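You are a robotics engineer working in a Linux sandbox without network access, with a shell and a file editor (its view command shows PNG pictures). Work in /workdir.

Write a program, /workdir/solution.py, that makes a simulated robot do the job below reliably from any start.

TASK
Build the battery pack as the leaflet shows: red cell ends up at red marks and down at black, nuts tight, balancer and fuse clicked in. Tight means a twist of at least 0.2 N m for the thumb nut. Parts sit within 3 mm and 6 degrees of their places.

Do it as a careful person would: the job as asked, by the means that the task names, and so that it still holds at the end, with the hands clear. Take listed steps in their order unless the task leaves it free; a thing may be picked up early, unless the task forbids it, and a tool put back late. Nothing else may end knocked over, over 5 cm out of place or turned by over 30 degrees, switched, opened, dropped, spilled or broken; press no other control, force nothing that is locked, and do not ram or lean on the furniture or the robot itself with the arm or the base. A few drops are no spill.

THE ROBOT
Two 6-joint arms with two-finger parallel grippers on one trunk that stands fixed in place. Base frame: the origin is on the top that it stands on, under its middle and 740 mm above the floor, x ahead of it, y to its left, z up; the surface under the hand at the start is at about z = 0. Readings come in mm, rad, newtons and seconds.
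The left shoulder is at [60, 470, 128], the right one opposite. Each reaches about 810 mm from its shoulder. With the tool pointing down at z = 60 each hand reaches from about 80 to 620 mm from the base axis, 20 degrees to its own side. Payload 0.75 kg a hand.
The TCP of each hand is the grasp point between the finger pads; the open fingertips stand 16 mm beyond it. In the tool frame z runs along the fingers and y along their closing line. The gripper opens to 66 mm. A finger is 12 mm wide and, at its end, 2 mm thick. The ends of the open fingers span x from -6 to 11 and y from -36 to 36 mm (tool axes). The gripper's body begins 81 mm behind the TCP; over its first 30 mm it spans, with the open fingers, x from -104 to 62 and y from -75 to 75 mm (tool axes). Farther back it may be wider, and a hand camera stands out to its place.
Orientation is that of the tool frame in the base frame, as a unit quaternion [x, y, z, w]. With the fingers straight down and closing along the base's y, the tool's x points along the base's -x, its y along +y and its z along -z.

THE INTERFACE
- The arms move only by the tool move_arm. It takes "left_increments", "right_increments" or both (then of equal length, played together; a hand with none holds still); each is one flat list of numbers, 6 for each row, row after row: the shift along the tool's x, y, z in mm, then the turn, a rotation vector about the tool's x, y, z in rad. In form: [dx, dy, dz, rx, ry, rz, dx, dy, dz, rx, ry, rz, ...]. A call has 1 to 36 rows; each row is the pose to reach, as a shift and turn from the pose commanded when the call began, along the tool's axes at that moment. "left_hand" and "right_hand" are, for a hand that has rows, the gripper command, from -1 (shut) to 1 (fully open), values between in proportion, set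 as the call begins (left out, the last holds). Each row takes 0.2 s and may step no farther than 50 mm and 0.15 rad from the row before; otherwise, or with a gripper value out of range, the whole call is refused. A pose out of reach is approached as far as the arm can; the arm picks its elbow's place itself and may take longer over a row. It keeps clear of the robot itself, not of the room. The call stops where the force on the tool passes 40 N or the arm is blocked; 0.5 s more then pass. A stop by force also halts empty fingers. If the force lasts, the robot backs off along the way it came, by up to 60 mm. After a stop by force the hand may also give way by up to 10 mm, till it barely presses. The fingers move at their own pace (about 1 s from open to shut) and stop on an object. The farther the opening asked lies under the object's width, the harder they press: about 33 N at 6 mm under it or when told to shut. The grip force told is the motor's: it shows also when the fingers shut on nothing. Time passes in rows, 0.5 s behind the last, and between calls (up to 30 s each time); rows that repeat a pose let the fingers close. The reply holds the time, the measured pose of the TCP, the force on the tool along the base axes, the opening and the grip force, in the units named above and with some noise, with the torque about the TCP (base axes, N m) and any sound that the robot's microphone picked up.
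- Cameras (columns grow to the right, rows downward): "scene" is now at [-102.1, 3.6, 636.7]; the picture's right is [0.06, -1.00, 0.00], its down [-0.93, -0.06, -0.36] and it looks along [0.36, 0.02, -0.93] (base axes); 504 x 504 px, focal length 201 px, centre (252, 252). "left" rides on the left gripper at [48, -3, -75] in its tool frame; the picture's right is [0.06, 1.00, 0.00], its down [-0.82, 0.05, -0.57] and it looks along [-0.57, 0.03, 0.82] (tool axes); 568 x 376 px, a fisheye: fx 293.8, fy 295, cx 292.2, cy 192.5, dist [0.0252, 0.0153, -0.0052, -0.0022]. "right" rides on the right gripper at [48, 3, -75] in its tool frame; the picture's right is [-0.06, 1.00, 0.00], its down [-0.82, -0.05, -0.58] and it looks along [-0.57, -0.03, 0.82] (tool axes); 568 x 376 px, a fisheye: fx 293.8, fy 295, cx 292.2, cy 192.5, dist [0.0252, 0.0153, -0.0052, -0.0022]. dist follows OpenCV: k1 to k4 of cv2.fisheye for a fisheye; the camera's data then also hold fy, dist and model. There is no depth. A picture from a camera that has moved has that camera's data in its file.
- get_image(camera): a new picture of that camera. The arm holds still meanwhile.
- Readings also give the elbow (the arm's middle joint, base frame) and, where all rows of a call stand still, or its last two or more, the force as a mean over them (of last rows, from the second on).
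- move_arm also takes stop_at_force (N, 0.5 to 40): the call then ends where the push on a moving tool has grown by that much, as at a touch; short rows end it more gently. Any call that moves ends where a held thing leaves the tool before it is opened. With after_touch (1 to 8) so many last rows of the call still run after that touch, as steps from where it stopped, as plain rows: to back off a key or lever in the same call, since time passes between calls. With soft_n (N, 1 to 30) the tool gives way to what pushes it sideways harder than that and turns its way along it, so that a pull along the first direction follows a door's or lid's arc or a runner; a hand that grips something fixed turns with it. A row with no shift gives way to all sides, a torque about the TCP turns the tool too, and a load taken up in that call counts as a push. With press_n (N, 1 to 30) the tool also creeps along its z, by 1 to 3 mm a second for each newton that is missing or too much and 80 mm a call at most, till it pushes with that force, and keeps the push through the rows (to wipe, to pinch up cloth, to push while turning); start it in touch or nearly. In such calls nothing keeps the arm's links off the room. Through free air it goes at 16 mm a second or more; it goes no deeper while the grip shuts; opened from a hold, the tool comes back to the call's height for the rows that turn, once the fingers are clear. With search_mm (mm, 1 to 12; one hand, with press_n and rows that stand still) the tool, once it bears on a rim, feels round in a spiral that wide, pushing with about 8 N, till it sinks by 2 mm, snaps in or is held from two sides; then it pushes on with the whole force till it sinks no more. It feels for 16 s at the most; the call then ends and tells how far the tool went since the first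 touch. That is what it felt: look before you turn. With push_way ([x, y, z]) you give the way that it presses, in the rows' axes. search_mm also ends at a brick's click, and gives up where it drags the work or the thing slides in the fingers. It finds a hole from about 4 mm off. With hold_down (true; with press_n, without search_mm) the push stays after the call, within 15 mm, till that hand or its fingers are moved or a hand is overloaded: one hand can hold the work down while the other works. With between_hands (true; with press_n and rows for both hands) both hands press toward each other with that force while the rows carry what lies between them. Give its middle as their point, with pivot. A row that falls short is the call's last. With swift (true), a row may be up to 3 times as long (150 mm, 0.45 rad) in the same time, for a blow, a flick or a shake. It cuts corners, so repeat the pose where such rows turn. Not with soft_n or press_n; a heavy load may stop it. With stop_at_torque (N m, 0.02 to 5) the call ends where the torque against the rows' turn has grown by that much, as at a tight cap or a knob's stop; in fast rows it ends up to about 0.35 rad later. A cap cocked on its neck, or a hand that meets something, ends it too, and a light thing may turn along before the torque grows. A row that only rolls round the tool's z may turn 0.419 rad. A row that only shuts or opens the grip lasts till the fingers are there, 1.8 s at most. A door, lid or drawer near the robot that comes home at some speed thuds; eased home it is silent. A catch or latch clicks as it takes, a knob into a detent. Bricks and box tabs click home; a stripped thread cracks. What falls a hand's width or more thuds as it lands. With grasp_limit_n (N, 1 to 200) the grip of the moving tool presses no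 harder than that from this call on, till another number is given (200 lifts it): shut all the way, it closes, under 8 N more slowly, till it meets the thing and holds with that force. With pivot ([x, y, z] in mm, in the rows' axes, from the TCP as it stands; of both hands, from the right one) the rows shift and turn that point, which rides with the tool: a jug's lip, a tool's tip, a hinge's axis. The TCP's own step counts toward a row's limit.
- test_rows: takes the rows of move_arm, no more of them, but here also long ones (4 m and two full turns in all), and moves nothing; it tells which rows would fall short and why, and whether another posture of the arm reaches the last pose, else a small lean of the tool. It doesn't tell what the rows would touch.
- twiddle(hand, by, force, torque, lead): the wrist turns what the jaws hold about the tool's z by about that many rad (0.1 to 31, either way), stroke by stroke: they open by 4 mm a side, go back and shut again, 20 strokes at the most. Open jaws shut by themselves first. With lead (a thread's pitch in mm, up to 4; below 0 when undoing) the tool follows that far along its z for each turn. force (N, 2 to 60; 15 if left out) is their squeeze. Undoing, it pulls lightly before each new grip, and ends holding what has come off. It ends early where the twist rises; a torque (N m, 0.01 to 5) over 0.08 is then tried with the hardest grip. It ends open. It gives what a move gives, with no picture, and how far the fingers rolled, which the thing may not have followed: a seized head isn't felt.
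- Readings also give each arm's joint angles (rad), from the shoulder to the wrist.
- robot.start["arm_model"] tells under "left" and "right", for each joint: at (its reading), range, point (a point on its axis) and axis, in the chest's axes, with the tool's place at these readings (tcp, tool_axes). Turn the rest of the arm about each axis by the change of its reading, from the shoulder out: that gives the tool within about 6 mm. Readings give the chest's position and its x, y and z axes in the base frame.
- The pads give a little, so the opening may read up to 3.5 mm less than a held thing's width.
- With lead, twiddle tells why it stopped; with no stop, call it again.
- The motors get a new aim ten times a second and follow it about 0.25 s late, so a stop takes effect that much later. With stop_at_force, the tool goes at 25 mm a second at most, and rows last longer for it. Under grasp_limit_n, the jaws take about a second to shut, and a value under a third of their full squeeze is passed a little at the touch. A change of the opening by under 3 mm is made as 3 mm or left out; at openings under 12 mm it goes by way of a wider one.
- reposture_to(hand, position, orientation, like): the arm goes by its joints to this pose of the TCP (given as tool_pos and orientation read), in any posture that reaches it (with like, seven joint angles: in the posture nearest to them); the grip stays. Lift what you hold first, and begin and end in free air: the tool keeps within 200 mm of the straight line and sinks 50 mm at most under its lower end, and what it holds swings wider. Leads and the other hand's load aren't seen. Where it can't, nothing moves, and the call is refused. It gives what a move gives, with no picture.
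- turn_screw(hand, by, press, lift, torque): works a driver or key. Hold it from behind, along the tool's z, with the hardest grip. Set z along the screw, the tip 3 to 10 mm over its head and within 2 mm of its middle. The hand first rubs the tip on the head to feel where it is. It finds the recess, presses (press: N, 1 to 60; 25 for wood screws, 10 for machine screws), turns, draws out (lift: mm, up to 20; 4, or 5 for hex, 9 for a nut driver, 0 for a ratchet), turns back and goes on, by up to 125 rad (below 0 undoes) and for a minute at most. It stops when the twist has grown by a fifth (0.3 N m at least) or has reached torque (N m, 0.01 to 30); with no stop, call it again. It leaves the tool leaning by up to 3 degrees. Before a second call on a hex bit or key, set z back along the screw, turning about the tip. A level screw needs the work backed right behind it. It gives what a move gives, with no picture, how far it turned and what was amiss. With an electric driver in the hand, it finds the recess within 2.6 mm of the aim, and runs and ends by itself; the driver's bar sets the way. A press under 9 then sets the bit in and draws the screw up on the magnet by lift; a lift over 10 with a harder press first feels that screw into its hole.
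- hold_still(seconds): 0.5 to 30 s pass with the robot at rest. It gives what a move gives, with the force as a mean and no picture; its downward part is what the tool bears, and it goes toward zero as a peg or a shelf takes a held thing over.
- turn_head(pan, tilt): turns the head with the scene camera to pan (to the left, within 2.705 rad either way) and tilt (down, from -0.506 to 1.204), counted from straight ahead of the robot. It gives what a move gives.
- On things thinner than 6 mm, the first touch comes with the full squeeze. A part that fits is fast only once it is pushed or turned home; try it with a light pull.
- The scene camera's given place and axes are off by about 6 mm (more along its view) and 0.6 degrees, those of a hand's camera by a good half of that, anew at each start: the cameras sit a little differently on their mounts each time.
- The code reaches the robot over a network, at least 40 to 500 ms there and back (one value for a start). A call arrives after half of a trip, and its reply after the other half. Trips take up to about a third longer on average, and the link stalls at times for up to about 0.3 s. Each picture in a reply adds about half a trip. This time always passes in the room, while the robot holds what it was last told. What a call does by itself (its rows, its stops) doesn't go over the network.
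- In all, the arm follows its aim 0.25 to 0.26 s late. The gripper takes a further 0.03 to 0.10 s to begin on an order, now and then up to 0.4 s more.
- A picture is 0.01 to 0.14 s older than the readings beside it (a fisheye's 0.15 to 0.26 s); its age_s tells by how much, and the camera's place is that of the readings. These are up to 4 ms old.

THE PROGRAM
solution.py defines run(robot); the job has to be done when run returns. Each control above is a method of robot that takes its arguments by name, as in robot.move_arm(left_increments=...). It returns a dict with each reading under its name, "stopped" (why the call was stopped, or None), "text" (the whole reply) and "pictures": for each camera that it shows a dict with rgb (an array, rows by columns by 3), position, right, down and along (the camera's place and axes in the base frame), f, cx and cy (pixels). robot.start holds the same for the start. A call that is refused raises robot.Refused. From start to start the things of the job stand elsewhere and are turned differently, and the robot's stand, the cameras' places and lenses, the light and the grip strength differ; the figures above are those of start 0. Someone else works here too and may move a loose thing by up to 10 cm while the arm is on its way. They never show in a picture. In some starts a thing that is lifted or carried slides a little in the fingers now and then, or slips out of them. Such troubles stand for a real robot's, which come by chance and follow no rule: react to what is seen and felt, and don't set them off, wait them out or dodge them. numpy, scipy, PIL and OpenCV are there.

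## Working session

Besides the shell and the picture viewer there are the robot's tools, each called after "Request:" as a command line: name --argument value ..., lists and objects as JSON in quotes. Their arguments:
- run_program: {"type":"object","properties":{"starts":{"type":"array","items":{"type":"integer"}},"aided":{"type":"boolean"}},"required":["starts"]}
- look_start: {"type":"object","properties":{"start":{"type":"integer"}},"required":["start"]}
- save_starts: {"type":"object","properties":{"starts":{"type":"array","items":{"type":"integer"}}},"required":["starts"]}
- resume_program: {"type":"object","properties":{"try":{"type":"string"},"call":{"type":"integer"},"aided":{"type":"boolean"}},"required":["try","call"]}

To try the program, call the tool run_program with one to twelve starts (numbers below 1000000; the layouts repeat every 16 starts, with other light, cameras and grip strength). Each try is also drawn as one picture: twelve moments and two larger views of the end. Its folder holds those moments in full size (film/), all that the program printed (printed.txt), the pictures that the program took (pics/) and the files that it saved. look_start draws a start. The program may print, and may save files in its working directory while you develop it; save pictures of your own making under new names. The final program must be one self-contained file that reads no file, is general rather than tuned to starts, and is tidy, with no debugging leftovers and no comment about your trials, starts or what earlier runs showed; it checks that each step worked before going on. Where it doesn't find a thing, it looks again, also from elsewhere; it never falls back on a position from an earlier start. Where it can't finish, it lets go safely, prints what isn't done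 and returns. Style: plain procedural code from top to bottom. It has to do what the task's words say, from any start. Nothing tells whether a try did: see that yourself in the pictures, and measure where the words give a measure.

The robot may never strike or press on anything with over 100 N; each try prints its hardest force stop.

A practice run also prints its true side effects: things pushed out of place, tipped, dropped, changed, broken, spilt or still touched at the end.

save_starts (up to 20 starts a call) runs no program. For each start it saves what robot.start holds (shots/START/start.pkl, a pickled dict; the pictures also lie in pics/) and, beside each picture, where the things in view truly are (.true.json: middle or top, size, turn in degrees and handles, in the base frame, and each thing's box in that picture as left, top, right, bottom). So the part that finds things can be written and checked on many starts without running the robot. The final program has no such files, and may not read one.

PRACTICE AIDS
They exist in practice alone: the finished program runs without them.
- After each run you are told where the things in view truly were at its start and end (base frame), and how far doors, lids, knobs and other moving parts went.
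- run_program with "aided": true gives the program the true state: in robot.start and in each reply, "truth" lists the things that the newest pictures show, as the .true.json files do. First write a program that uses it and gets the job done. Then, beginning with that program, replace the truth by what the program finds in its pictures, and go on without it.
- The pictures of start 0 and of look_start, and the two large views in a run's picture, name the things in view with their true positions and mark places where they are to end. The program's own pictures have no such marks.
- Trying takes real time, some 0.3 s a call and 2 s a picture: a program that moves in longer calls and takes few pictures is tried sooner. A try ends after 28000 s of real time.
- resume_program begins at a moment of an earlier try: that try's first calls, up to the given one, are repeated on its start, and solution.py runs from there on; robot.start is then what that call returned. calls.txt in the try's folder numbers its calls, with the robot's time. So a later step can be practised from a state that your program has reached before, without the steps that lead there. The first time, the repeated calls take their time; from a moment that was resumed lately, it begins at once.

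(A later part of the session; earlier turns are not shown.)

```bash
cd /workdir; for s in 18 22 26 27; do echo == $s; grep -E -B1 "press_n" runs/027_start$s/printed.txt | grep -v "^--" | sed -E "s/'search_mm.*\]\}//; s/ +/ /g" | cut -c1-260; grep -E "^(OFFSET|Setback)" runs/027_start$s/printed.txt | paste -sd' '; done; grep -A3 -m1 FEEL runs/027_start26/printed.txt | cut -c1-600
```

```text
== 18
 [28] move r r5 t=89.8 p=[170.8, 106.6, 63.3] F=[-2.6, -4.4, 6.1] gap=13.0 
 [29] move r r2 {'press_n': 16, t=101.3 p=[171.2, 106.5, 55.1] F=[-1.8, -8.2, -2.4] gap=12.8 stopped in row 2 (right hand): it sank and bears again, or is held from two sides; the commanded pose is now the measured one the right tool went since the first touch
 [49] move r r4 t=133.9 p=[176.0, 0.0, 55.9] F=[-1.1, -2.1, 13.7] gap=10.8 
 [50] move r r2 {'press_n': 16, t=142.5 p=[175.5, -2.2, 48.2] F=[1.3, 3.4, 1.7] gap=10.8 stopped in row 2 (right hand): it sank and bears again, or is held from two sides; the commanded pose is now the measured one the right tool went since the first touch: [-
 TRUE base [206, 56, 58] [0, 116] -89 0; module [168, 110, 34] [14, 53] -88 0; fuse [171, 0, 32] [15, 49] -89 5
 [52] move r r2 {'press_n': 23, t=150.8 p=[175.2, -1.6, 46.3] F=[-0.9, 2.0, -0.4] gap=10.8 stopped in row 2 (right hand): it sank and bears again, or is held from two sides; the commanded pose is now the measured one the right tool went since the first touch: 
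OFFSET [-0.2 -2.   0. ] OFFSET [1.8 0.8 0. ]
== 22
 [27] move l r3 t=89.6 p=[170.5, 152.1, 64.9] F=[-3.4, 8.3, 14.2] gap=12.9 
 [28] move l r2 {'press_n': 16, t=99.9 p=[170.1, 153.5, 60.1] F=[-0.9, -2.9, -2.0] gap=12.9 stopped in row 2 (left hand): it sank and bears again, or is held from two sides; the commanded pose is now the measured one the left tool went since the first touch: [
 [51] move r r5 t=149.1 p=[158.7, 52.3, 55.9] F=[-2.1, -13.0, 10.7] gap=10.8 
 [52] move r r2 {'press_n': 16, t=156.9 p=[158.4, 49.4, 47.8] F=[2.8, 11.7, 3.4] gap=10.8 stopped in row 2 (right hand): it sank and bears again, or is held from two sides; the commanded pose is now the measured one the right tool went since the first touch: [
 TRUE base [203, 95, 58] [0, 116] -93 0; module [171, 153, 34] [14, 53] -94 0; fuse [164, 42, 32] [15, 49] -93 5
 [54] move r r2 {'press_n': 23, t=163.1 p=[158.3, 51.1, 45.6] F=[0.2, -0.2, -1.0] gap=10.8 stopped in row 2 (right hand): it sank and bears again, or is held from two sides; the commanded pose is now the measured one the right tool went since the first touch: 
OFFSET [ 1.9 -0.6  0. ] OFFSET [-0.7 -1.9  0. ]
== 26
 [26] move r r4 t=95.2 p=[183.8, 92.4, 63.8] F=[-1.0, -5.6, 9.9] gap=12.9 
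 [27] move r r2 {'press_n': 16, t=99.1 p=[184.1, 93.9, 58.0] F=[-2.6, -8.9, -3.6] gap=12.9 stopped in row 2 (right hand): it sank and bears again, or is held from two sides; the commanded pose is now the measured one the right tool went since the first touch: 
 TRUE base [214, 51, 58] [0, 116] -90 0; module [178, 108, 38] [17, 60] 90 6; fuse [284, -218, 26] [10, 41] -99 0
 [29] move r r2 {'press_n': 23, t=112.6 p=[184.1, 92.0, 53.0] F=[-1.2, -7.2, -2.1] gap=12.9 stopped in row 2 (right hand): it sank and bears again, or is held from two sides; the commanded pose is now the measured one the right tool went since the first touch:
 [50] move r r4 t=153.2 p=[183.5, -10.1, 58.0] F=[0.1, 2.4, 14.0] gap=10.9 
 [51] move r r2 {'press_n': 16, t=160.2 p=[182.8, -11.0, 51.5] F=[1.4, 3.2, 2.4] gap=10.9 stopped in row 2 (right hand): it sank and bears again, or is held from two sides; the commanded pose is now the measured one the right tool went since the first touch: [
 TRUE base [214, 51, 58] [0, 116] -90 0; module [178, 107, 34] [14, 54] 90 2; fuse [178, -4, 34] [18, 49] -91 1
 [53] move r r2 {'press_n': 23, t=174.5 p=[182.4, -10.2, 46.4] F=[1.7, 4.1, 2.7] gap=10.9 stopped in row 2 (right hand): it sank and bears again, or is held from two sides; the commanded pose is now the measured one the right tool went since the first touch: [
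OFFSET [1.1 1.7 0. ] OFFSET [ 2.  -0.4  0. ]
== 27
 [30] move r r4 t=89.7 p=[145.8, 66.8, 77.5] F=[-0.7, -5.8, 1.0] gap=12.9 
 [31] move r r2 {'press_n': 16, t=107.5 p=[146.7, 69.9, 68.0] F=[1.8, 5.1, 11.1] gap=12.9 the right tool went since the first touch: [0.9, 0.8, -0.1]
 TRUE base [178, 2, 58] [0, 116] -94 0; module [148, 66, 44] [23, 65] -96 3; fuse [275, -294, 26] [10, 41] -75 0
 [33] move r r2 {'press_n': 23, t=124.5 p=[147.0, 70.5, 68.1] F=[0.7, 10.0, 10.9] gap=12.9 the right tool went since the first touch: [0.3, 0.7, 0.0]
 TRUE base [178, 2, 58] [0, 116] -94 0; module [148, 67, 44] [23, 65] -95 3; fuse [275, -294, 26] [10, 41] -75 0
 [35] move r r2 {'press_n': 30, t=141.4 p=[147.3, 71.5, 68.0] F=[-5.2, -11.9, 5.6] gap=12.9 the right tool went since the first touch: [0.1, 0.8, 0.0]
 [51] move r r5 t=157.4 p=[148.6, 68.4, 68.1] F=[1.1, 9.5, 14.6] gap=12.9 
 [52] move r r2 {'press_n': 16, t=174.2 p=[149.5, 73.6, 67.7] F=[1.6, 12.5, 12.3] gap=12.9 the right tool went since the first touch: [1.0, 5.2, -0.4]
 TRUE base [178, 2, 58] [0, 116] -94 0; module [150, 69, 45] [25, 64] -95 1; fuse [275, -294, 26] [10, 41] -75 0
 [54] move r r2 {'press_n': 23, t=191.2 p=[150.5, 74.4, 67.9] F=[2.8, 13.5, 12.2] gap=12.9 the right tool went since the first touch: [0.8, 0.8, -0.1]
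 TRUE base [178, 2, 58] [0, 116] -94 0; module [151, 70, 45] [25, 64] -95 0; fuse [275, -294, 26] [10, 41] -75 0
 [56] move r r2 {'press_n': 30, t=208.1 p=[151.3, 74.9, 67.9] F=[0.5, 1.8, 7.4] gap=12.9 the right tool went since the first touch: [1.0, 0.7, 0.0]
 [68] move r r5 t=220.9 p=[144.6, 66.6, 67.5] F=[0.5, 4.7, 14.6] gap=12.9 
 [69] move r r2 {'press_n': 16, t=228.1 p=[145.7, 62.9, 57.5] F=[-0.7, -4.6, -1.5] gap=12.9 stopped in row 2 (right hand): it sank and bears again, or is held from two sides; the commanded pose is now the measured one the right tool went since the first touch:
 [95] move r r4 t=267.2 p=[138.9, -46.3, 60.8] F=[0.5, -0.7, 14.1] gap=10.8 
 [96] move r r2 {'press_n': 16, t=272.2 p=[136.6, -45.7, 53.5] F=[-0.1, 2.8, -0.7] gap=10.8 stopped in row 2 (right hand): it sank and bears again, or is held from two sides; the commanded pose is now the measured one the right tool went since the first touch:
 TRUE base [178, 2, 58] [0, 116] -95 0; module [146, 59, 34] [14, 54] -94 2; fuse [138, -51, 33] [17, 49] -95 2
 [98] move r r2 {'press_n': 23, t=287.2 p=[136.3, -45.5, 49.3] F=[0.3, 3.0, 1.4] gap=10.8 stopped in row 2 (right hand): it sank and bears again, or is held from two sides; the commanded pose is now the measured one the right tool went since the first touch: [
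OFFSET [-0.  2.  0.] OFFSET [1.2 1.6 0. ] OFFSET [-1.1  1.6  0. ] OFFSET [ 0.3 -2.   0. ]
FEEL 16 ['time_s: 99.1', 'the right tool went since the first touch: [0.4, 1.3, -5.6]', 'stopped in row 2 (right hand): it sank and bears again, or is held from two sides; the commanded pose is now the measured one']
  TRUE base [214, 51, 58] [0, 116] -90 0; module [178, 108, 38] [17, 60] 90 6; fuse [284, -218, 26] [10, 41] -99 0
   [29] move r r2 {'press_n': 23, 'search_mm': 4, 'push_way': [-0.18343012736596115, 0.00586426661245852, 0.9830152610266996]} t=112.6 p=[184.1, 92.0, 53.0] F=[-1.2, -7.2, -2.1] gap=12.9 stopped in row 2 (right hand): it sank and bears again, or is held from two sides; the commanded pose is now the measured one the right tool went since the first touch: [-0.4, -1.9, -4.7] heard: snap stopped in row 2 (right hand): it sank and bears again, or is held from two sides; the commanded pose is now the measured one
FEEL 23 ['time_s: 112.6', 'the right tool went since the first touch: [-0.4, -1.9, -4.7]', 'heard: snap', 'stopped in row 2 (right hand): it sank and bears again, or is held from two sides; the commanded pose is now the measured one']
```

```bash
cd /workdir; ls; wc -l src/*.py; cat build.py; cat src/a_geometry.py src/b_parts.py
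```

```text
__pycache__
an1.py
an10.py
an11.py
an2.py
an3.py
an4.py
an5.py
an6.py
an7.py
an8.py
an9.pkl
an9.py
ba0.py
brief.sh
build.py
cal.py
cal2.py
cal3.pkl
cal3.py
cal3b.py
cal4.pkl
cal4.py
cal5.pkl
cal5.py
dev.py
dev1.py
exp1.py
exp2.py
exp3.py
exp4.py
exp5.py
exp6.py
exp7.py
exp8.py
exp9.py
fing.py
fing2.py
gs.py
hooks.py
kin.py
lf.py
lf2.py
lib.py
mock.py
mont.py
mq.sh
mv.py
pics
rect.py
runs
sh.sh
short.py
shots
show.py
solution.py
src
src_old1
src_old2
src_old3
src_old4
st.py
start0
t1.py
t10.py
t11.py
t12.py
t13.py
t13b.py
t14.py
t15.py
t16.py
t2.py
t3.py
t4.py
t5.py
t6.py
t7.py
t8.py
t9.py
tv.py
v
views.py
z.py
  290 src/a_geometry.py
   88 src/b_parts.py
  340 src/c_belief.py
  198 src/d_motion.py
  158 src/e_plan.py
  616 src/f_job.py
 1690 total
import sys,glob
parts=sorted(glob.glob('/workdir/src/[a-y]_*.py'))
text=''.join(open(p).read() for p in parts)
for extra in sys.argv[1:]: text+='\n\n'+open(extra).read()
open('/workdir/solution.py','w').write(text)
import itertools
from types import SimpleNamespace

import cv2
import numpy as np
from scipy.spatial.transform import Rotation

S = SimpleNamespace()
HANDS = ("left", "right")
UP = np.array([0.0, 0.0, 1.0])
DEG = np.pi / 180


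class Setback(Exception):
    """A step went wrong: why, and which thing, if any, has to be looked for."""

    def __init__(self, why, lost=None):
        super().__init__(why)
        self.lost = lost


# ---------------------------------------------------------------- poses (4 x 4, mm and rad)

def pose(shift=(0, 0, 0), turn=(0, 0, 0)):
    T = np.eye(4)
    T[:3, :3] = cv2.Rodrigues(np.array(turn, float))[0]
    T[:3, 3] = shift
    return T


def flat(x, y, z, yaw=0.0):
    return pose((x, y, z), (0, 0, yaw))


def inverse(T):
    return np.linalg.inv(T)


def apply(T, points):
    return np.asarray(points, float) @ T[:3, :3].T + T[:3, 3]


def turn_of(T):
    return Rotation.from_matrix(T[:3, :3]).as_rotvec()


def yaw_of(T):
    return np.arctan2(T[1, 0], T[0, 0])


def wrap(angle, period=2 * np.pi):
    return (angle + period / 2) % period - period / 2


def unit(v):
    return v / (np.linalg.norm(v, axis=-1, keepdims=True) + 1e-12)


def shifted(T, by):
    return pose(by) @ T


def between(A, B, share):
    T = A @ pose(turn=share * turn_of(inverse(A) @ B))
    T[:3, 3] = A[:3, 3] + share * (B[:3, 3] - A[:3, 3])
    return T


def apart(A, B):
    """Shift and turn, along the base axes, that take pose A to pose B."""
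    return np.r_[B[:3, 3] - A[:3, 3], turn_of(B @ inverse(A))]


def moved(T, step):
    M = pose(turn=step[3:]) @ T
    M[:3, 3] = T[:3, 3] + step[:3]
    return M


# ---------------------------------------------------------------- shapes made of boxes and rods

def box(x, y, z, colour, holes=(), bevel=0.0):
    """Spans along x, y and z; holes (x, y, radius) go through along z, and begin under their bevel."""
    return dict(low=np.array([x[0], y[0], z[0]], float), high=np.array([x[1], y[1], z[1]], float),
                colour=colour, holes=holes, bevel=bevel)


def rod(x, y, radius, z, colour):
    return dict(box(around(x, 2 * radius), around(y, 2 * radius), z, colour), rod=np.array([x, y, radius, *z], float))


def around(middle, size):
    return middle - size / 2, middle + size / 2


def line_points(a, b, spacing=1.0):
    count = max(1, int(round(np.linalg.norm(b - a) / spacing)) - 2)
    share = (np.arange(count) + 1.5) / (count + 2)
    return np.c_[a + np.outer(share, b - a), np.tile(unit(b - a), (count, 1))]


def circle_points(x, y, radius, z):
    a = np.linspace(0, 2 * np.pi, max(16, int(6.3 * radius)), endpoint=False)
    return np.c_[x + radius * np.cos(a), y + radius * np.sin(a), np.full(len(a), z), -np.sin(a), np.cos(a), 0 * a]


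def shape(solids):
    """Adds points along all edges (place and direction) to a list of solids."""
    edges = []
    for s in solids:
        if "rod" in s:
            x, y, radius, z0, z1 = s["rod"]
            edges += [circle_points(x, y, radius, z) for z in ((z0, z1) if z1 - z0 > 0.5 else (z1,))]
            continue
        low, high = s["low"], s["high"]
        levels = [(a, b) if b - a > 0.5 else (b,) for a, b in zip(low, high)]
        for i, j, k in ((0, 1, 2), (1, 2, 0), (2, 0, 1)):
            for u in levels[j] if len(levels[i]) == 2 else ():
                for v in levels[k]:
                    a, b = low.copy(), high.copy()
                    a[[j, k]] = b[[j, k]] = u, v
                    edges.append(line_points(a, b))
        edges += [circle_points(*hole, high[2] - s["bevel"]) for hole in s["holes"]]
    boxes = np.array([(s["low"], s["high"]) for s in solids])
    return dict(solids=solids, edges=np.vstack(edges), boxes=boxes, low=boxes.min((0, 1)) - 1, high=boxes.max((0, 1)) + 1)


def corners_of(boxes):
    return np.vstack([np.where(pick, boxes[:, 0], boxes[:, 1]) for pick in np.ndindex(2, 2, 2)])


def room_between(boxes, points):
    """How far the nearest point stays outside the boxes (below 0: inside)."""
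    return np.maximum(boxes[:, None, 0] - points, points - boxes[:, None, 1]).max(2).min(initial=1000)


def cross_box(low, high, eye, rays):
    a, b = (low - eye) / rays, (high - eye) / rays
    near = np.minimum(a, b)
    return near, near.max(1), np.maximum(a, b).min(1)


def cross_tube(x, y, radius, eye, rays):
    ox, oy = eye[0] - x, eye[1] - y
    a = rays[:, 0] ** 2 + rays[:, 1] ** 2
    b = ox * rays[:, 0] + oy * rays[:, 1]
    square = b * b - a * (ox * ox + oy * oy - radius * radius)
    root = np.sqrt(np.maximum(square, 0))
    return np.where(square > 0, (-b - root) / a, np.inf), (-b + root) / a


def cast_solid(solid, eye, rays):
    """How far each ray goes before it meets the solid, and the surface's normal there."""
    normal = np.zeros_like(rays)
    if "rod" in solid:
        x, y, radius, z0, z1 = solid["rod"]
        near, far = cross_tube(x, y, radius, eye, rays)
        a, b = (z0 - eye[2]) / rays[:, 2], (z1 - eye[2]) / rays[:, 2]
        t, far = np.maximum(near, np.minimum(a, b)), np.minimum(far, np.maximum(a, b))
        t[(t >= far) | (t < 0)] = np.inf
        side = np.isfinite(t) & (t == near)
        normal[:, 2] = -np.sign(rays[:, 2]) * ~side
        normal[side, :2] = (eye[:2] + t[side, None] * rays[side, :2] - (x, y)) / radius
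        return t, normal
    near, t, far = cross_box(solid["low"], solid["high"], eye, rays)
    face = near.argmax(1)
    normal[np.arange(len(t)), face] = -np.sign(rays[np.arange(len(t)), face])
    t[(t >= far) | (t < 0)] = np.inf
    rim = t + solid["bevel"] / np.abs(rays[:, 2])
    for x, y, radius in solid["holes"]:
        enter, wall = cross_tube(x, y, radius, eye, rays)
        inside = (enter < rim) & (rim < wall) & (face == 2)
        t[inside] = np.where(wall < far, wall, np.inf)[inside]
        normal[inside] = -UP
    return t, normal


def cast(things, eye, rays):
    """Distance and colour of what each ray meets among the (shape, pose) pairs or on the table.
    There are three colours: in light from above, in the hand's shadow, where metal is dark, and where metal glares."""
    depth = np.where(rays[:, 2] < 0, -(eye[2] + 2) / np.minimum(rays[:, 2], -1e-6), 1e6)
    colour = np.tile(np.outer((1, 0.6, 1), TABLE), (len(rays), 1, 1))
    for form, T in things:
        own_eye, own_rays = apply(inverse(T), eye), rays @ T[:3, :3] + 1e-9
        _, near, far = cross_box(form["low"], form["high"], own_eye, own_rays)
        some = np.flatnonzero((near < far) & (near < depth) & (far > 0))
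        for solid in form["solids"] if len(some) else ():
            t, normal = cast_solid(solid, own_eye, own_rays[some])
            nearer = t < depth[some]
            if nearer.any():
                rise = normal[nearer] @ T[2, :3]
                depth[some[nearer]] = t[nearer]
                lit, own = 0.64 + np.where(rise > 0, 0.36, 0.16) * rise, np.array(solid["colour"])
                looks = (own, 0.35 * own, WOOD) if solid["colour"] in METALS else (own, own, own)
                colour[some[nearer]] = np.c_[lit, 0.75 - 0.15 * abs(rise), lit][..., None] * np.array(looks)
    return depth, colour


# ---------------------------------------------------------------- cameras

def to_pixels(lens, points):
    """Pixels of points that are given in the camera's frame."""
    off = np.hypot(points[..., 0], points[..., 1]) + 1e-9
    if "dist" in lens:
        a = np.minimum(np.arctan2(off, points[..., 2]), 1.5)
        scale = a * np.polyval(np.r_[lens["dist"][::-1], 1], a * a) / off
    else:
        scale = 1 / np.maximum(points[..., 2], 1.0)
    return np.stack([lens["f"] * scale * points[..., 0] + lens["cx"] - 0.5,
                     lens.get("fy", lens["f"]) * scale * points[..., 1] + lens["cy"] - 0.5], -1)


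def to_rays(lens, pixels):
    """Unit rays, in the camera's frame, through pixels."""
    xy = (np.asarray(pixels, float) + 0.5 - (lens["cx"], lens["cy"])) / (lens["f"], lens.get("fy", lens["f"]))
    if "dist" not in lens:
        return unit(np.c_[xy, np.ones(len(xy))])
    a = off = np.linalg.norm(xy, axis=1) + 1e-9
    for _ in range(5):
        a = off / np.polyval(np.r_[lens["dist"][::-1], 1], a * a)
    return np.c_[xy * (np.sin(a) / off)[:, None], np.cos(a)]


def pick_up(image, pixels):
    """The image's values at pixels (an array of rows by columns by 2)."""
    return cv2.remap(image, pixels.astype(np.float32), None, cv2.INTER_LINEAR, borderMode=cv2.BORDER_REPLICATE)


def is_free(view, pixels):
    """Which pixels lie in the picture and off the fingers."""
    return cv2.remap(view["free"], pixels.reshape(-1, 1, 2).astype(np.float32), None, cv2.INTER_NEAREST).ravel() > 0


def visible_edges(view, eye_pose, form, T, things, most=500):
    """Points on the edges of a thing that the camera should see, with the step in colour across each."""
    eye = eye_pose[:3, 3]
    own_eye = apply(inverse(T), eye)
    edges = [form["edges"]]
    for x, y, radius, z0, z1 in [s["rod"] for s in form["solids"] if "rod" in s]:
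        toward = own_eye[:2] - (x, y)
        if z1 - z0 > 2 and np.linalg.norm(toward) > 1.2 * radius:
            for a in np.arctan2(toward[1], toward[0]) + np.array([-1, 1]) * np.arccos(radius / np.linalg.norm(toward)):
                foot = np.array([x + radius * np.cos(a), y + radius * np.sin(a), z0])
                edges.append(line_points(foot, foot + (z1 - z0) * UP))
    edges = np.vstack(edges)
    points = apply(T, edges[:, :3])
    reach = np.linalg.norm(points - eye, axis=1)
    across = np.cross(unit(points - eye), edges[:, 3:] @ T[:3, :3].T)
    length = np.linalg.norm(across, axis=1) * view["f"] / reach
    length *= is_free(view, to_pixels(view, apply(inverse(eye_pose), points)))
    keep = np.diff(np.floor(np.cumsum(length) / max(1.5, length.sum() / (3 * most))), prepend=0) > 0
    edges, points, reach, across = edges[keep], points[keep], reach[keep], unit(across[keep])
    if not len(edges):
        return edges, np.zeros((0, 3, 3))
    seen = [cast(things, eye, unit(points + across * (side * reach / view["f"])[:, None] - eye))
            for side in (-1.2, 1.2, -0.1, 0.1)]
    step = seen[1][1] - seen[0][1]
    keep = np.abs(np.minimum(seen[2][0], seen[3][0]) - reach) < 3 + reach / view["f"]
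    size = (step[:, 0] ** 2).sum(1)
    keep &= (size > 30 ** 2) & (((seen[3][1] - seen[2][1]) * step)[:, 0].sum(1) > 0.5 * size)
    return edges[keep], step[keep]


def edge_pixels(view, relative, edges):
    """For edge points of a thing at a pose relative to the camera: their pixels, the edges' normals in the
    picture, and how the pixels move with a small shift and turn of the thing along its own axes."""
    points = apply(relative, edges[:, :3])
    pixels = to_pixels(view, points)
    slope = (to_pixels(view, points[:, None] + 0.01 * relative[:3, :3].T) - pixels[:, None]).transpose(0, 2, 1) / 0.01
    along = unit(np.einsum("nij,nj->ni", slope, edges[:, 3:]))
    return pixels, np.c_[-along[:, 1], along[:, 0]], np.concatenate([slope, np.cross(edges[:, None, :3], slope)], 2)


def nearest_edges(view, pixels, normals, steps, span):
    """For each point, how far along its normal the picture has an edge with an expected step in colour,
    and how clear that edge is (0 to 1)."""
    offsets = np.arange(-span - 1.5, span + 1.51, 0.5)
    profile = pick_up(view["image"], pixels[:, None] + normals[:, None] * offsets[None, :, None])
    change = profile[:, 4:] - profile[:, :-4]
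    offsets = offsets[2:-2]
    size = np.linalg.norm(steps, axis=2).mean(1)
    strength = np.einsum("nsc,nlc->nsl", change, unit(steps)).max(2)
    likeness = np.clip(strength / (np.linalg.norm(change, axis=2) + 1), 0, 1)
    clear = np.clip(strength / (6 + 0.22 * size[:, None]), 0, 1) * np.clip((likeness - 0.4) / 0.4, 0, 1)
    peak = (strength[:, 1:-1] >= strength[:, :-2]) & (strength[:, 1:-1] > strength[:, 2:])
    merit = peak * clear[:, 1:-1] * np.sqrt(np.abs(strength[:, 1:-1])) / (1 + 2 * (offsets[1:-1] / span) ** 2)
    n, best = np.arange(len(pixels)), merit.argmax(1) + 1
    a, b, c = strength[n, best - 1], strength[n, best], strength[n, best + 1]
    fraction = np.clip((a - c) / np.minimum(2 * (a - 2 * b + c), -1e-6), -0.5, 0.5)
    return offsets[best] + 0.5 * fraction, clear[n, best] * (merit[n, best - 1] > 0)


# ---------------------------------------------------------------- the parts (origin: middle of the underside)

TABLE, WOOD, PLATE, SOCKET = (115, 135, 145), (230, 220, 180), (95, 95, 97), (74, 74, 74)
WHITE, INK, BLACK, DARK = (218, 218, 210), (235, 235, 225), (55, 55, 55), (25, 22, 20)
RED, TEAL, CAP, COPPER = (220, 55, 50), (60, 175, 165), (190, 190, 185), (175, 100, 55)
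STEEL, THREAD, BRASS, TAB = (135, 140, 140), (300, 300, 295), (195, 155, 45), (235, 180, 130)
ORANGE, YELLOW, GREEN, PURPLE = (225, 120, 50), (235, 195, 50), (55, 145, 70), (120, 65, 160)
METALS = (CAP, STEEL, THREAD, TAB)

ROW, SOCKET_ROW = 22.3, -35.7
HOLES, PEGS, STUDS = (75, 45, 15, -15, -45, -75), (60, 0, -60), (108, -108)
TRAY_HOLES = [(x, y) for x in (-28, 28) for y in (-52, 0, 52)]
HOLDERS = {"balancer": (42, 75), "fuse": (42, 12)}
OVER, SIDE = pose(turn=(np.pi, 0, 0)), pose(turn=(0, np.pi / 2, 0))


def slab(width, length, z, colour, at=(0, 0), **more):
    return box(around(at[0], width), around(at[1], length), z, colour, **more)


def base_solids():
    face = ROW - 16
    solids = [slab(110.3, 260.3, (-1, 8), PLATE, (0.3, 0)),
              slab(32.2, 190, (9, 33), WHITE, (ROW, 0), holes=[(ROW, y, 11.3) for y in HOLES], bevel=2.6)]
    for i, y in enumerate(HOLES):
        colour = BLACK if i % 2 else RED
        solids += [rod(ROW, y, 5.85, (13, 13.2), COPPER), slab(18, 18, (8.9, 9), colour, (-4.65, y)),
                   box((face - 0.2, face), around(y, 18), around(22, 18), colour)]
        for across, along in ((3.4, 11.7), (11.7, 3.4))[:2 - i % 2]:
            solids += [slab(across, along, (9, 9.1), INK, (-4.65, y)),
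                       box((face - 0.3, face), around(y, along), around(22, across), INK)]
    for y, length, slot in ((55, 47.8, (4.6, 30.6)), (-55, 32.8, (3.6, 20.5))):
        solids += [slab(17.9, length, (9, 23), SOCKET, (SOCKET_ROW, y)), slab(*slot, (23, 23.1), DARK, (SOCKET_ROW, y))]
    for y, colour in zip(STUDS, (RED, BLACK)):
        solids += [rod(SOCKET_ROW, y, 5.9, (9, 20.5), colour), rod(ROW, y, 6.45, (9, 69.5), STEEL),
                   rod(ROW, y, 6.45, (69.5, 69.6), WHITE), rod(ROW, y, 2.9, (69.6, 101), STEEL),
                   rod(ROW, y, 2.9, (101, 114.5), THREAD)]
    return solids


STUD_HOLES = [(0, y, 3.45) for y in STUDS]
FORMS = {kind: shape(solids) for kind, solids in {
    "base": base_solids(),
    "leaflet": [box((0, 302), (-213, 213), (-2, 0), INK), box((13, 72), (-198, -48), (0, 0.1), BLACK),
                box((44, 63), (-192, -54), (0, 0.2), YELLOW)],
    "cell tray": [slab(100, 160, (0, 24), WOOD, holes=[(x, y, 12) for x, y in TRAY_HOLES])],
    "parts tray": [slab(149.5, 219.5, (0, 8), WOOD), slab(17.5, 44, (8, 22), WOOD, HOLDERS["balancer"]),
                   slab(17.5, 29, (8, 22), WOOD, HOLDERS["fuse"])],
    "cell": [rod(0, 0, 10.33, (0.7, 57.9), TEAL), rod(0, 0, 10.37, (57.9, 68.5), RED),
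             rod(0, 0, 4, (68.5, 70.1), CAP), rod(0, 0, 8.4, (-0.31, -0.3), CAP)],
    "frame": [slab(32.3, 240.4, (0, 10), WHITE, holes=STUD_HOLES + [(0, y, 11.4) for y in HOLES])]
    + [slab(8, 3.7, (10, 23.5), WHITE, (0, y)) for y in PEGS],
    "link": [slab(15.9, 43.5, (0.3, 2.3), TAB), slab(15.8, 23.6, (2.3, 14), ORANGE), slab(8.6, 4.8, (14, 14.1), DARK)],
    "bar": [slab(32, 240, (0, 10), YELLOW, holes=STUD_HOLES)],
    "nut": [rod(0, 0, 12.55, (4, 14), BRASS), rod(0, 0, 6, (0, 4), BRASS), rod(0, 0, 3.2, (14, 14.1), DARK)],
    "balancer": [slab(13.6, 43.4, (12, 39), GREEN), slab(4, 30, (0, 12), CAP)],
    "fuse": [slab(11.6, 28.4, (12, 31), PURPLE), slab(3, 20, (0, 12), CAP)],
}.items()}

CELLS, LINKS, NUTS = ([f"{kind} {i + 1}" for i in range(count)] for kind, count in (("cell", 6), ("link", 3), ("nut", 2)))
LONG_PARTS = ("frame", "bar")
THINGS = ["base", "leaflet", "cell tray", "parts tray", "frame", "bar", "balancer", "fuse"] + CELLS + LINKS + NUTS

# The outline of a finger as its hand's camera sees it: x, y outward from the pad, z (tool axes).
FINGER = np.array([[12.2, 13.5, -9], [7.2, 2.4, 16.3], [7.2, 0.2, 16.3], [-2.7, 0.2, 16.4], [-27.3, 7.1, -51]])
TIP = np.array([2.2, 0, 16.3])


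def hand_boxes(gap):
    """The gripper as boxes in the tool frame."""
    boxes = [((-23, -78, -125), (23, 78, -80)), ((-42, -42, -240), (42, 42, -92)),
             ((-105, -30, -145), (-42, 30, -98)), ((23, -24, -105), (66, 24, -68))]
    depths = (0, 3, 7, 12, 20, 30, 45, 60, 97)
    for near, far in zip(depths, depths[1:]):
        inner, outer = gap / 2 + 0.1 * near, gap / 2 + min(2.4 + 0.44 * far, 28)
        boxes += [((-min(2.7 + 0.365 * far, 28), y0, TIP[2] - far), (min(7.2 + 0.28 * far, 29), y1, TIP[2] - near))
                  for y0, y1 in ((inner, outer), (-outer, -inner))]
    return np.array(boxes, float)


def kind_of(name):
    return name.rstrip(" 123456")


def form_of(name):
    return FORMS[kind_of(name)]
```

```bash
cd /workdir; cat src/c_belief.py
```

```text
# ---------------------------------------------------------------- where everything is, and how surely
# One Kalman filter holds the pose of each camera and thing on what carries it, and for each hand
# how far its joints truly are from their readings.

NODES = list(HANDS) + ["left camera", "right camera", "scene camera"] + THINGS
NOWHERE = pose((0, 0, -5000))


def block(name):
    return slice(6 * NODES.index(name), 6 * NODES.index(name) + 6)


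def doubt(side, height, tilt, yaw):
    """A covariance from deviations in mm and degrees."""
    return np.diag(np.array([side, side, height, tilt * DEG, tilt * DEG, yaw * DEG]) ** 2)


def place(name):
    if name is None:
        return np.eye(4)
    if name in HANDS:
        return true_pose(name, S.joints[name])
    return place(S.carrier[name]) @ S.pose[name]


def relative(viewer, name):
    return inverse(place(viewer)) @ place(name)


def known():
    return [name for name in THINGS if place(name)[2, 3] > NOWHERE[2, 3] / 2]


def family(name):
    """A thing and all that it carries."""
    return [name] + [member for child in THINGS if S.carrier[child] == name for member in family(child)]


def put(name, T, carrier, spread):
    """Begins anew with a thing at a pose on its carrier."""
    S.pose[name], S.carrier[name] = T, carrier
    S.cov[block(name)] = S.cov[:, block(name)] = 0
    loosen(name, spread)


def loosen(name, spread):
    S.cov[block(name), block(name)] += spread


def lever(name, T):
    """How a pose that rides with the named thing moves, along its own axes, with a step of the whole state."""
    A = np.zeros((6, len(S.cov)))
    while name:
        axes = T[:3, :3].T @ place(S.carrier[name])[:3, :3]
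        arm = (T[:3, 3] - place(name)[:3, 3]) @ T[:3, :3]
        A[:, block(name)] = np.block([[axes, np.cross(axes.T, arm).T], [np.zeros((3, 3)), axes]])
        if name in HANDS:
            A[:, block(name)] = A[:, block(name)] @ forward(name, S.joints[name])[1]
        name = S.carrier[name]
    return A


def link(viewer, name):
    return lever(name, place(name)) - lever(viewer, place(name))


def carry(name, carrier):
    """Lets a thing ride on another carrier from now on."""
    T, change = relative(carrier, name), np.eye(len(S.cov))
    change[block(name)] = np.kron(np.eye(2), T[:3, :3]) @ link(carrier, name)
    S.pose[name], S.carrier[name], S.cov = T, carrier, change @ S.cov @ change.T


def gain_of(viewer, name):
    A = link(viewer, name)
    spread = A @ S.cov @ A.T + 1e-12 * np.eye(6)
    return S.cov @ A.T @ inverse(spread), spread


def follow(viewer, name, gain, goal):
    """Moves the state by the likeliest way till the thing stands at that pose to the viewer."""
    for _ in range(3):
        step = gain @ apart(np.eye(4), inverse(relative(viewer, name)) @ goal)
        S.pose = {node: (np.add if node in HANDS else moved)(T, step[block(node)]) for node, T in S.pose.items()}


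def sharpen(gain, spread, information):
    S.cov = S.cov - gain @ (spread - inverse(inverse(spread) + information)) @ gain.T
    S.cov = (S.cov + S.cov.T) / 2


def drift(hand):
    """The joints' offsets change as the arm moves."""
    size = min(0.0003 + 0.012 * np.linalg.norm(S.joints[hand] - S.judged[hand]), 0.025)
    loosen(hand, np.diag(size * np.array([0.35, 0.35, 0.45, 1, 1, 1])) ** 2)
    S.judged[hand] = S.joints[hand]


# ---------------------------------------------------------------- seeing

def camera_pose(picture):
    T = pose(picture["position"])
    T[:3, :3] = Rotation.from_matrix(np.transpose([picture["right"], picture["down"], picture["along"]])).as_matrix()
    return T


def tints(rgb):
    """Brightness and two damped differences of colour."""
    mixed = np.float32(rgb) @ np.float32([[1 / 6, 1, 0.5], [1 / 6, -1, 0.5], [1 / 6, 0, -1]])
    mixed[..., 1:] = 90 * np.tanh(mixed[..., 1:] / 90)
    return mixed


def finger_outline(side, gap):
    return (FINGER + (0, gap / 2, 0)) * (1, side, 1)


def make_view(source, picture):
    view = {key: picture[key] for key in ("f", "fy", "cx", "cy", "dist") if key in picture}
    rgb = np.float32(picture["rgb"])
    view.update(camera=source + " camera", image=cv2.GaussianBlur(rgb, (0, 0), 0.6),
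                tints=tints(cv2.GaussianBlur(rgb, (0, 0), 1.2)))
    hidden = np.ones(rgb.shape[:2], np.uint8)
    hidden[1:-1, 1:-1] = 0
    if source in HANDS:
        for side in (1, -1):
            corners = finger_outline(side, S.gap[source])
            corners[0] += 0.6 * (corners[0] - corners[1])
            corners[4] += 0.3 * (corners[4] - corners[3])
            pixels = to_pixels(view, apply(inverse(S.pose[view["camera"]]), corners))
            cv2.fillPoly(hidden, [np.int32(np.r_[pixels, [[side * 2000, 2000], [side * 2000, pixels[0, 1]]]])], 1)
    for hand in HANDS:
        drift(hand)
    view["free"] = 1 - cv2.dilate(hidden, np.ones((5, 5), np.uint8))
    return view


def take_view(source):
    return make_view(source, S.robot.get_image(camera=source)["pictures"][source])


def scenery(names=None):
    return [(form_of(name), place(name)) for name in names or known()]


def patch(view, name, shown, count=300):
    """Points on and round a thing (in its own frame), and the tints that the camera should see there."""
    form, eye = form_of(name), place(view["camera"])[:3, 3]
    margin = np.clip(0.2 * min((form["high"] - form["low"])[:2]), 4, 10)
    edges = np.vstack([apply(T, member["edges"][:, :3]) for member, T in scenery(family(name))])
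    points = S.random.choice(edges, count) + S.random.normal(0, margin, (count, 3))
    rays, reach = unit(points - eye), np.linalg.norm(points - eye, axis=1)
    depth, colour = cast(scenery(shown), eye, rays)
    points = eye + rays * np.where(abs(depth - reach) < 30, depth, reach)[:, None]
    return apply(inverse(place(name)), points), tints(colour[:, 0])


def likeness(view, points, expected):
    """For each set of points (camera frame), how well the picture's tints there go with the expected ones."""
    pixels = to_pixels(view, np.float32(points))
    weight = np.float32(pick_up(view["free"], pixels))[..., None]
    total = weight.sum(1, keepdims=True) + 1e-6
    seen = pick_up(view["tints"], pixels)
    seen, expected = ((t - (t * weight).sum(1, keepdims=True) / total) * weight for t in (seen, expected))
    a, b, both = ((t * u).sum((1, 2)) for t, u in ((seen, seen), (expected, expected), (seen, expected)))
    return both / np.sqrt((a + 0.15 * b) * b + 1) * np.minimum(1, total[:, 0, 0] / 60)


def rough_step(expected, spread, rate):
    """The step from an expected pose, within its spread, that a rating of poses likes best."""
    middle, width, root = np.zeros(6), 1.3 * np.eye(6), np.linalg.cholesky(spread)
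    for count in (1500, 400, 300, 300):
        draws = middle + S.random.normal(size=(count, 6)) @ width.T
        steps = draws @ root.T
        turns = expected[:3, :3] @ Rotation.from_rotvec(steps[:, 3:]).as_matrix()
        score = rate(turns, apply(expected, steps[:, :3])) - 0.004 * (draws ** 2).sum(1)
        best = draws[np.argsort(-score)[:20]]
        middle = best[0]
        width = np.linalg.cholesky(0.6 * (best - middle).T @ (best - middle) / len(best) + 1e-5 * np.eye(6))
    return root @ middle


def matching_step(view, name, spread):
    points, colours = patch(view, name, known())
    return rough_step(relative(view["camera"], name), spread, lambda turns, shifts: likeness(
        view, points @ turns.transpose(0, 2, 1) + shifts[:, None], colours))


def fine_step(view, expected, spread, step, span, edges, colour_steps):
    """Draws edge points to the picture's edges: the better step, its information and the share of points that fit."""
    pixels, normals, slopes = edge_pixels(view, expected @ pose(step[:3], step[3:]), edges)
    off, clear = nearest_edges(view, pixels, normals, colour_steps, span)
    H = np.einsum("ni,nij->nj", normals, slopes)
    off = off + H @ step
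    for _ in range(5):
        weight = clear / (1 + ((off - H @ step) / (0.2 + span / 4)) ** 2) ** 2 * 4 / (1 + len(off) / 150)
        information = (H.T * weight) @ H
        step = np.linalg.solve(information + inverse(spread), (H.T * weight) @ off)
    found, due = (clear > 0.4) & (abs(off - H @ step) < 1), np.linalg.norm(colour_steps[:, -1], axis=1) > 30
    return step, information, found.sum() / max(10, (found | due).sum())


def fit(view, name, search=True):
    """Fits a thing to a picture. Returns the share of its edges that fit (None if it can't be in sight),
    and leaves the state moved; what is needed to take the fit in is returned with it."""
    camera, form = view["camera"], form_of(name)
    expected, starts = relative(camera, name), [np.zeros(6)]
    gain, spread = gain_of(camera, name)
    pixels, _, slopes = edge_pixels(view, expected, form["edges"][::7])
    slopes = slopes[is_free(view, pixels)]
    if len(slopes) < 4:
        return None, None
    blur = np.sqrt(np.einsum("nai,ij,naj->n", slopes, spread, slopes).mean())
    if search and blur > 2.5:
        starts.append(matching_step(view, name, spread))
    fits = []
    for step in starts:
        for spans in ((6, 4, 3), (3, 2, 2)) if blur > 1.2 else ((3, 2, 2),):
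            follow(camera, name, gain, expected @ pose(step[:3], step[3:]))
            edges, colour_steps = visible_edges(view, place(camera), form, place(name), scenery())
            if len(edges) < 15:
                break
            for span in spans:
                step, information, share = fine_step(view, expected, spread, step, span, edges, colour_steps)
        else:
            fits.append((share - 0.004 * step @ inverse(spread) @ step, share, step, information))
    if not fits:
        return None, None
    _, share, step, information = max(fits, key=lambda option: option[0])
    follow(camera, name, gain, expected @ pose(step[:3], step[3:]))
    return share, (gain, spread, information)


def see(view, name, search=True, least=0.5):
    """Takes in where a picture shows a thing. True if it does show it, None if it can't be in sight."""
    before = dict(S.pose)
    share, update = fit(view, name, search)
    if share is not None and share >= least:
        sharpen(*update)
        return True
    S.pose = before
    return None if share is None else False


def calibrate(hand, picture):
    """Finds the camera's true place on its hand from the outline of the fingers."""
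    camera = hand + " camera"
    view = make_view(hand, picture)
    edges = np.vstack([line_points(*finger_outline(side, S.gap[hand])[[i, i + 1]]) * (1, 1, 1, side, side, side)
                       for side in (1, -1) for i in (0, 2, 3)])
    expected = relative(camera, hand)
    gain, spread = gain_of(camera, hand)
    normals = edge_pixels(view, expected, edges)[1]

    def dark_inside(turns, shifts):
        pixels = to_pixels(view, edges[:, :3] @ turns.transpose(0, 2, 1) + shifts[:, None])
        inner, outer = (pick_up(view["image"], pixels + k * normals).mean(2) + 5 for k in (-3, 3))
        return np.clip(np.log(outer / inner), -0.5, 0.5).mean(1) * 2

    step = rough_step(expected, spread, dark_inside)
    for span in (6, 4, 3, 2, 2):
        step, information, share = fine_step(view, expected, spread, step, span, edges,
                                             np.tile((60.0, 70.0, 75.0), (len(edges), 1, 1)))
    if share > 0.7:
        follow(camera, hand, gain, expected @ pose(step[:3], step[3:]))
        sharpen(gain, spread, information)
    return share > 0.7


def grid(middle, half_x, half_y, spacing):
    x, y = np.meshgrid(np.arange(-half_x, half_x + 1, spacing), np.arange(-half_y, half_y + 1, spacing))
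    return apply(middle, np.c_[x.ravel(), y.ravel(), np.zeros(x.size)])


def covers(name, points, margin=0.0):
    """Which points lie over or under a thing's outline."""
    form, own = form_of(name), apply(inverse(place(name)), points)
    return ((own > form["low"] - margin) & (own < form["high"] + margin))[..., :2].all(-1)


def find(view, name, rests, spots, carrier=None, tries=5, least=0.6):
    """Looks for a thing in each of some resting poses at each of some spots that nothing else is known to take up."""
    poses, old_carrier, cov = dict(S.pose), S.carrier[name], S.cov.copy()
    to_camera, to_carrier = inverse(place(view["camera"])), inverse(place(carrier))
    others = [other for other in known() if other not in family(name) + [carrier] and S.carrier[other] not in HANDS]
    for other in others:
        spots = spots[~covers(other, spots)]
    spots = spots[is_free(view, to_pixels(view, apply(to_camera, spots)))]
    scores = np.zeros((len(rests), len(spots)))
    tiles = np.unique(np.round(spots[:, :2] / (0.5 * place(view["camera"])[2, 3])) @ (1, 1000), return_inverse=True)[1]
    for tile in np.unique(tiles):
        for i, rest in enumerate(rests):
            put(name, to_carrier @ shifted(rest, spots[tiles == tile].mean(0)), carrier, 0)
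            points, colours = patch(view, name, family(name) + [carrier] * bool(carrier), 200)
            scores[i, tiles == tile] = likeness(view, apply(to_camera, apply(rest, points) + spots[tiles == tile, None]), colours)
    best, spread = (least, None), doubt(40, 0.5, 0.2, 30)
    for _ in range(tries):
        if not scores.size or scores.max() < 0.15 or best[0] > 0.85:
            break
        i, k = np.unravel_index(scores.argmax(), scores.shape)
        alike = [np.linalg.norm(turn_of(inverse(rest) @ rests[i])) < 0.4 for rest in rests]
        scores[np.ix_(alike, np.linalg.norm(spots - spots[k], axis=1) < 22)] = 0
        put(name, to_carrier @ shifted(rests[i], spots[k]), carrier, spread)
        axes, slack = np.kron(np.eye(2), rests[i][:3, :3]), 2 + max(form_of(name)["high"] - form_of(name)["low"]) / 12
        step = matching_step(view, name, axes.T @ doubt(slack, 0.1, 0.1, 6) @ axes)
        T = S.pose[name] = S.pose[name] @ pose(step[:3], step[3:])
        if not any(covers(other, middle_of(name)) for other in others if kind_of(other) == kind_of(name)):
            best = max(best, (fit(view, name, search=False)[0] or 0, T), key=lambda pair: pair[0])
        S.pose = dict(poses)
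    if best[1] is None:
        S.pose, S.carrier[name], S.cov = poses, old_carrier, cov
        return False
    put(name, best[1], carrier, spread)
    return see(view, name, search=False, least=0)


def middle_of(name):
    return apply(place(name), (form_of(name)["low"] + form_of(name)["high"]) / 2)


def begin(robot):
    """Sets up the state from the first readings."""
    S.robot, S.random = robot, np.random.default_rng(0)
    S.pose, S.carrier, S.cov = {}, {}, np.zeros((6 * len(NODES), 6 * len(NODES)))
    S.gap, S.joints, S.arm, S.slack = {}, {}, {}, {}
    S.heard, S.haunts, S.built, S.friction = "", {}, {}, {hand: [] for hand in HANDS}
    chest = pose(robot.start["chest position"])
    chest[:3, :3] = np.transpose(robot.start["chest axes"])
    for hand in HANDS:
        S.arm[hand], S.slack[hand] = arm_from(robot.start["arm_model"][hand], chest), np.zeros(6)
        mount = inverse(S.arm[hand].tool) @ camera_pose(robot.start["pictures"][hand])
        put(hand, np.zeros(6), None, np.diag(np.array([0.5, 0.6, 0.7, 2.3, 2.3, 2.5]) * DEG) ** 2)
        put(hand + " camera", mount, hand, doubt(3.5, 3.5, 0.35, 0.35))
    note(robot.start)
    S.judged, S.aim = dict(S.joints), dict(S.joints)
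    for name in THINGS:
        put(name, NOWHERE, None, 0)
    put("scene camera", camera_pose(robot.start["pictures"]["scene"]), None, doubt(5, 7, 0.5, 0.5))
```

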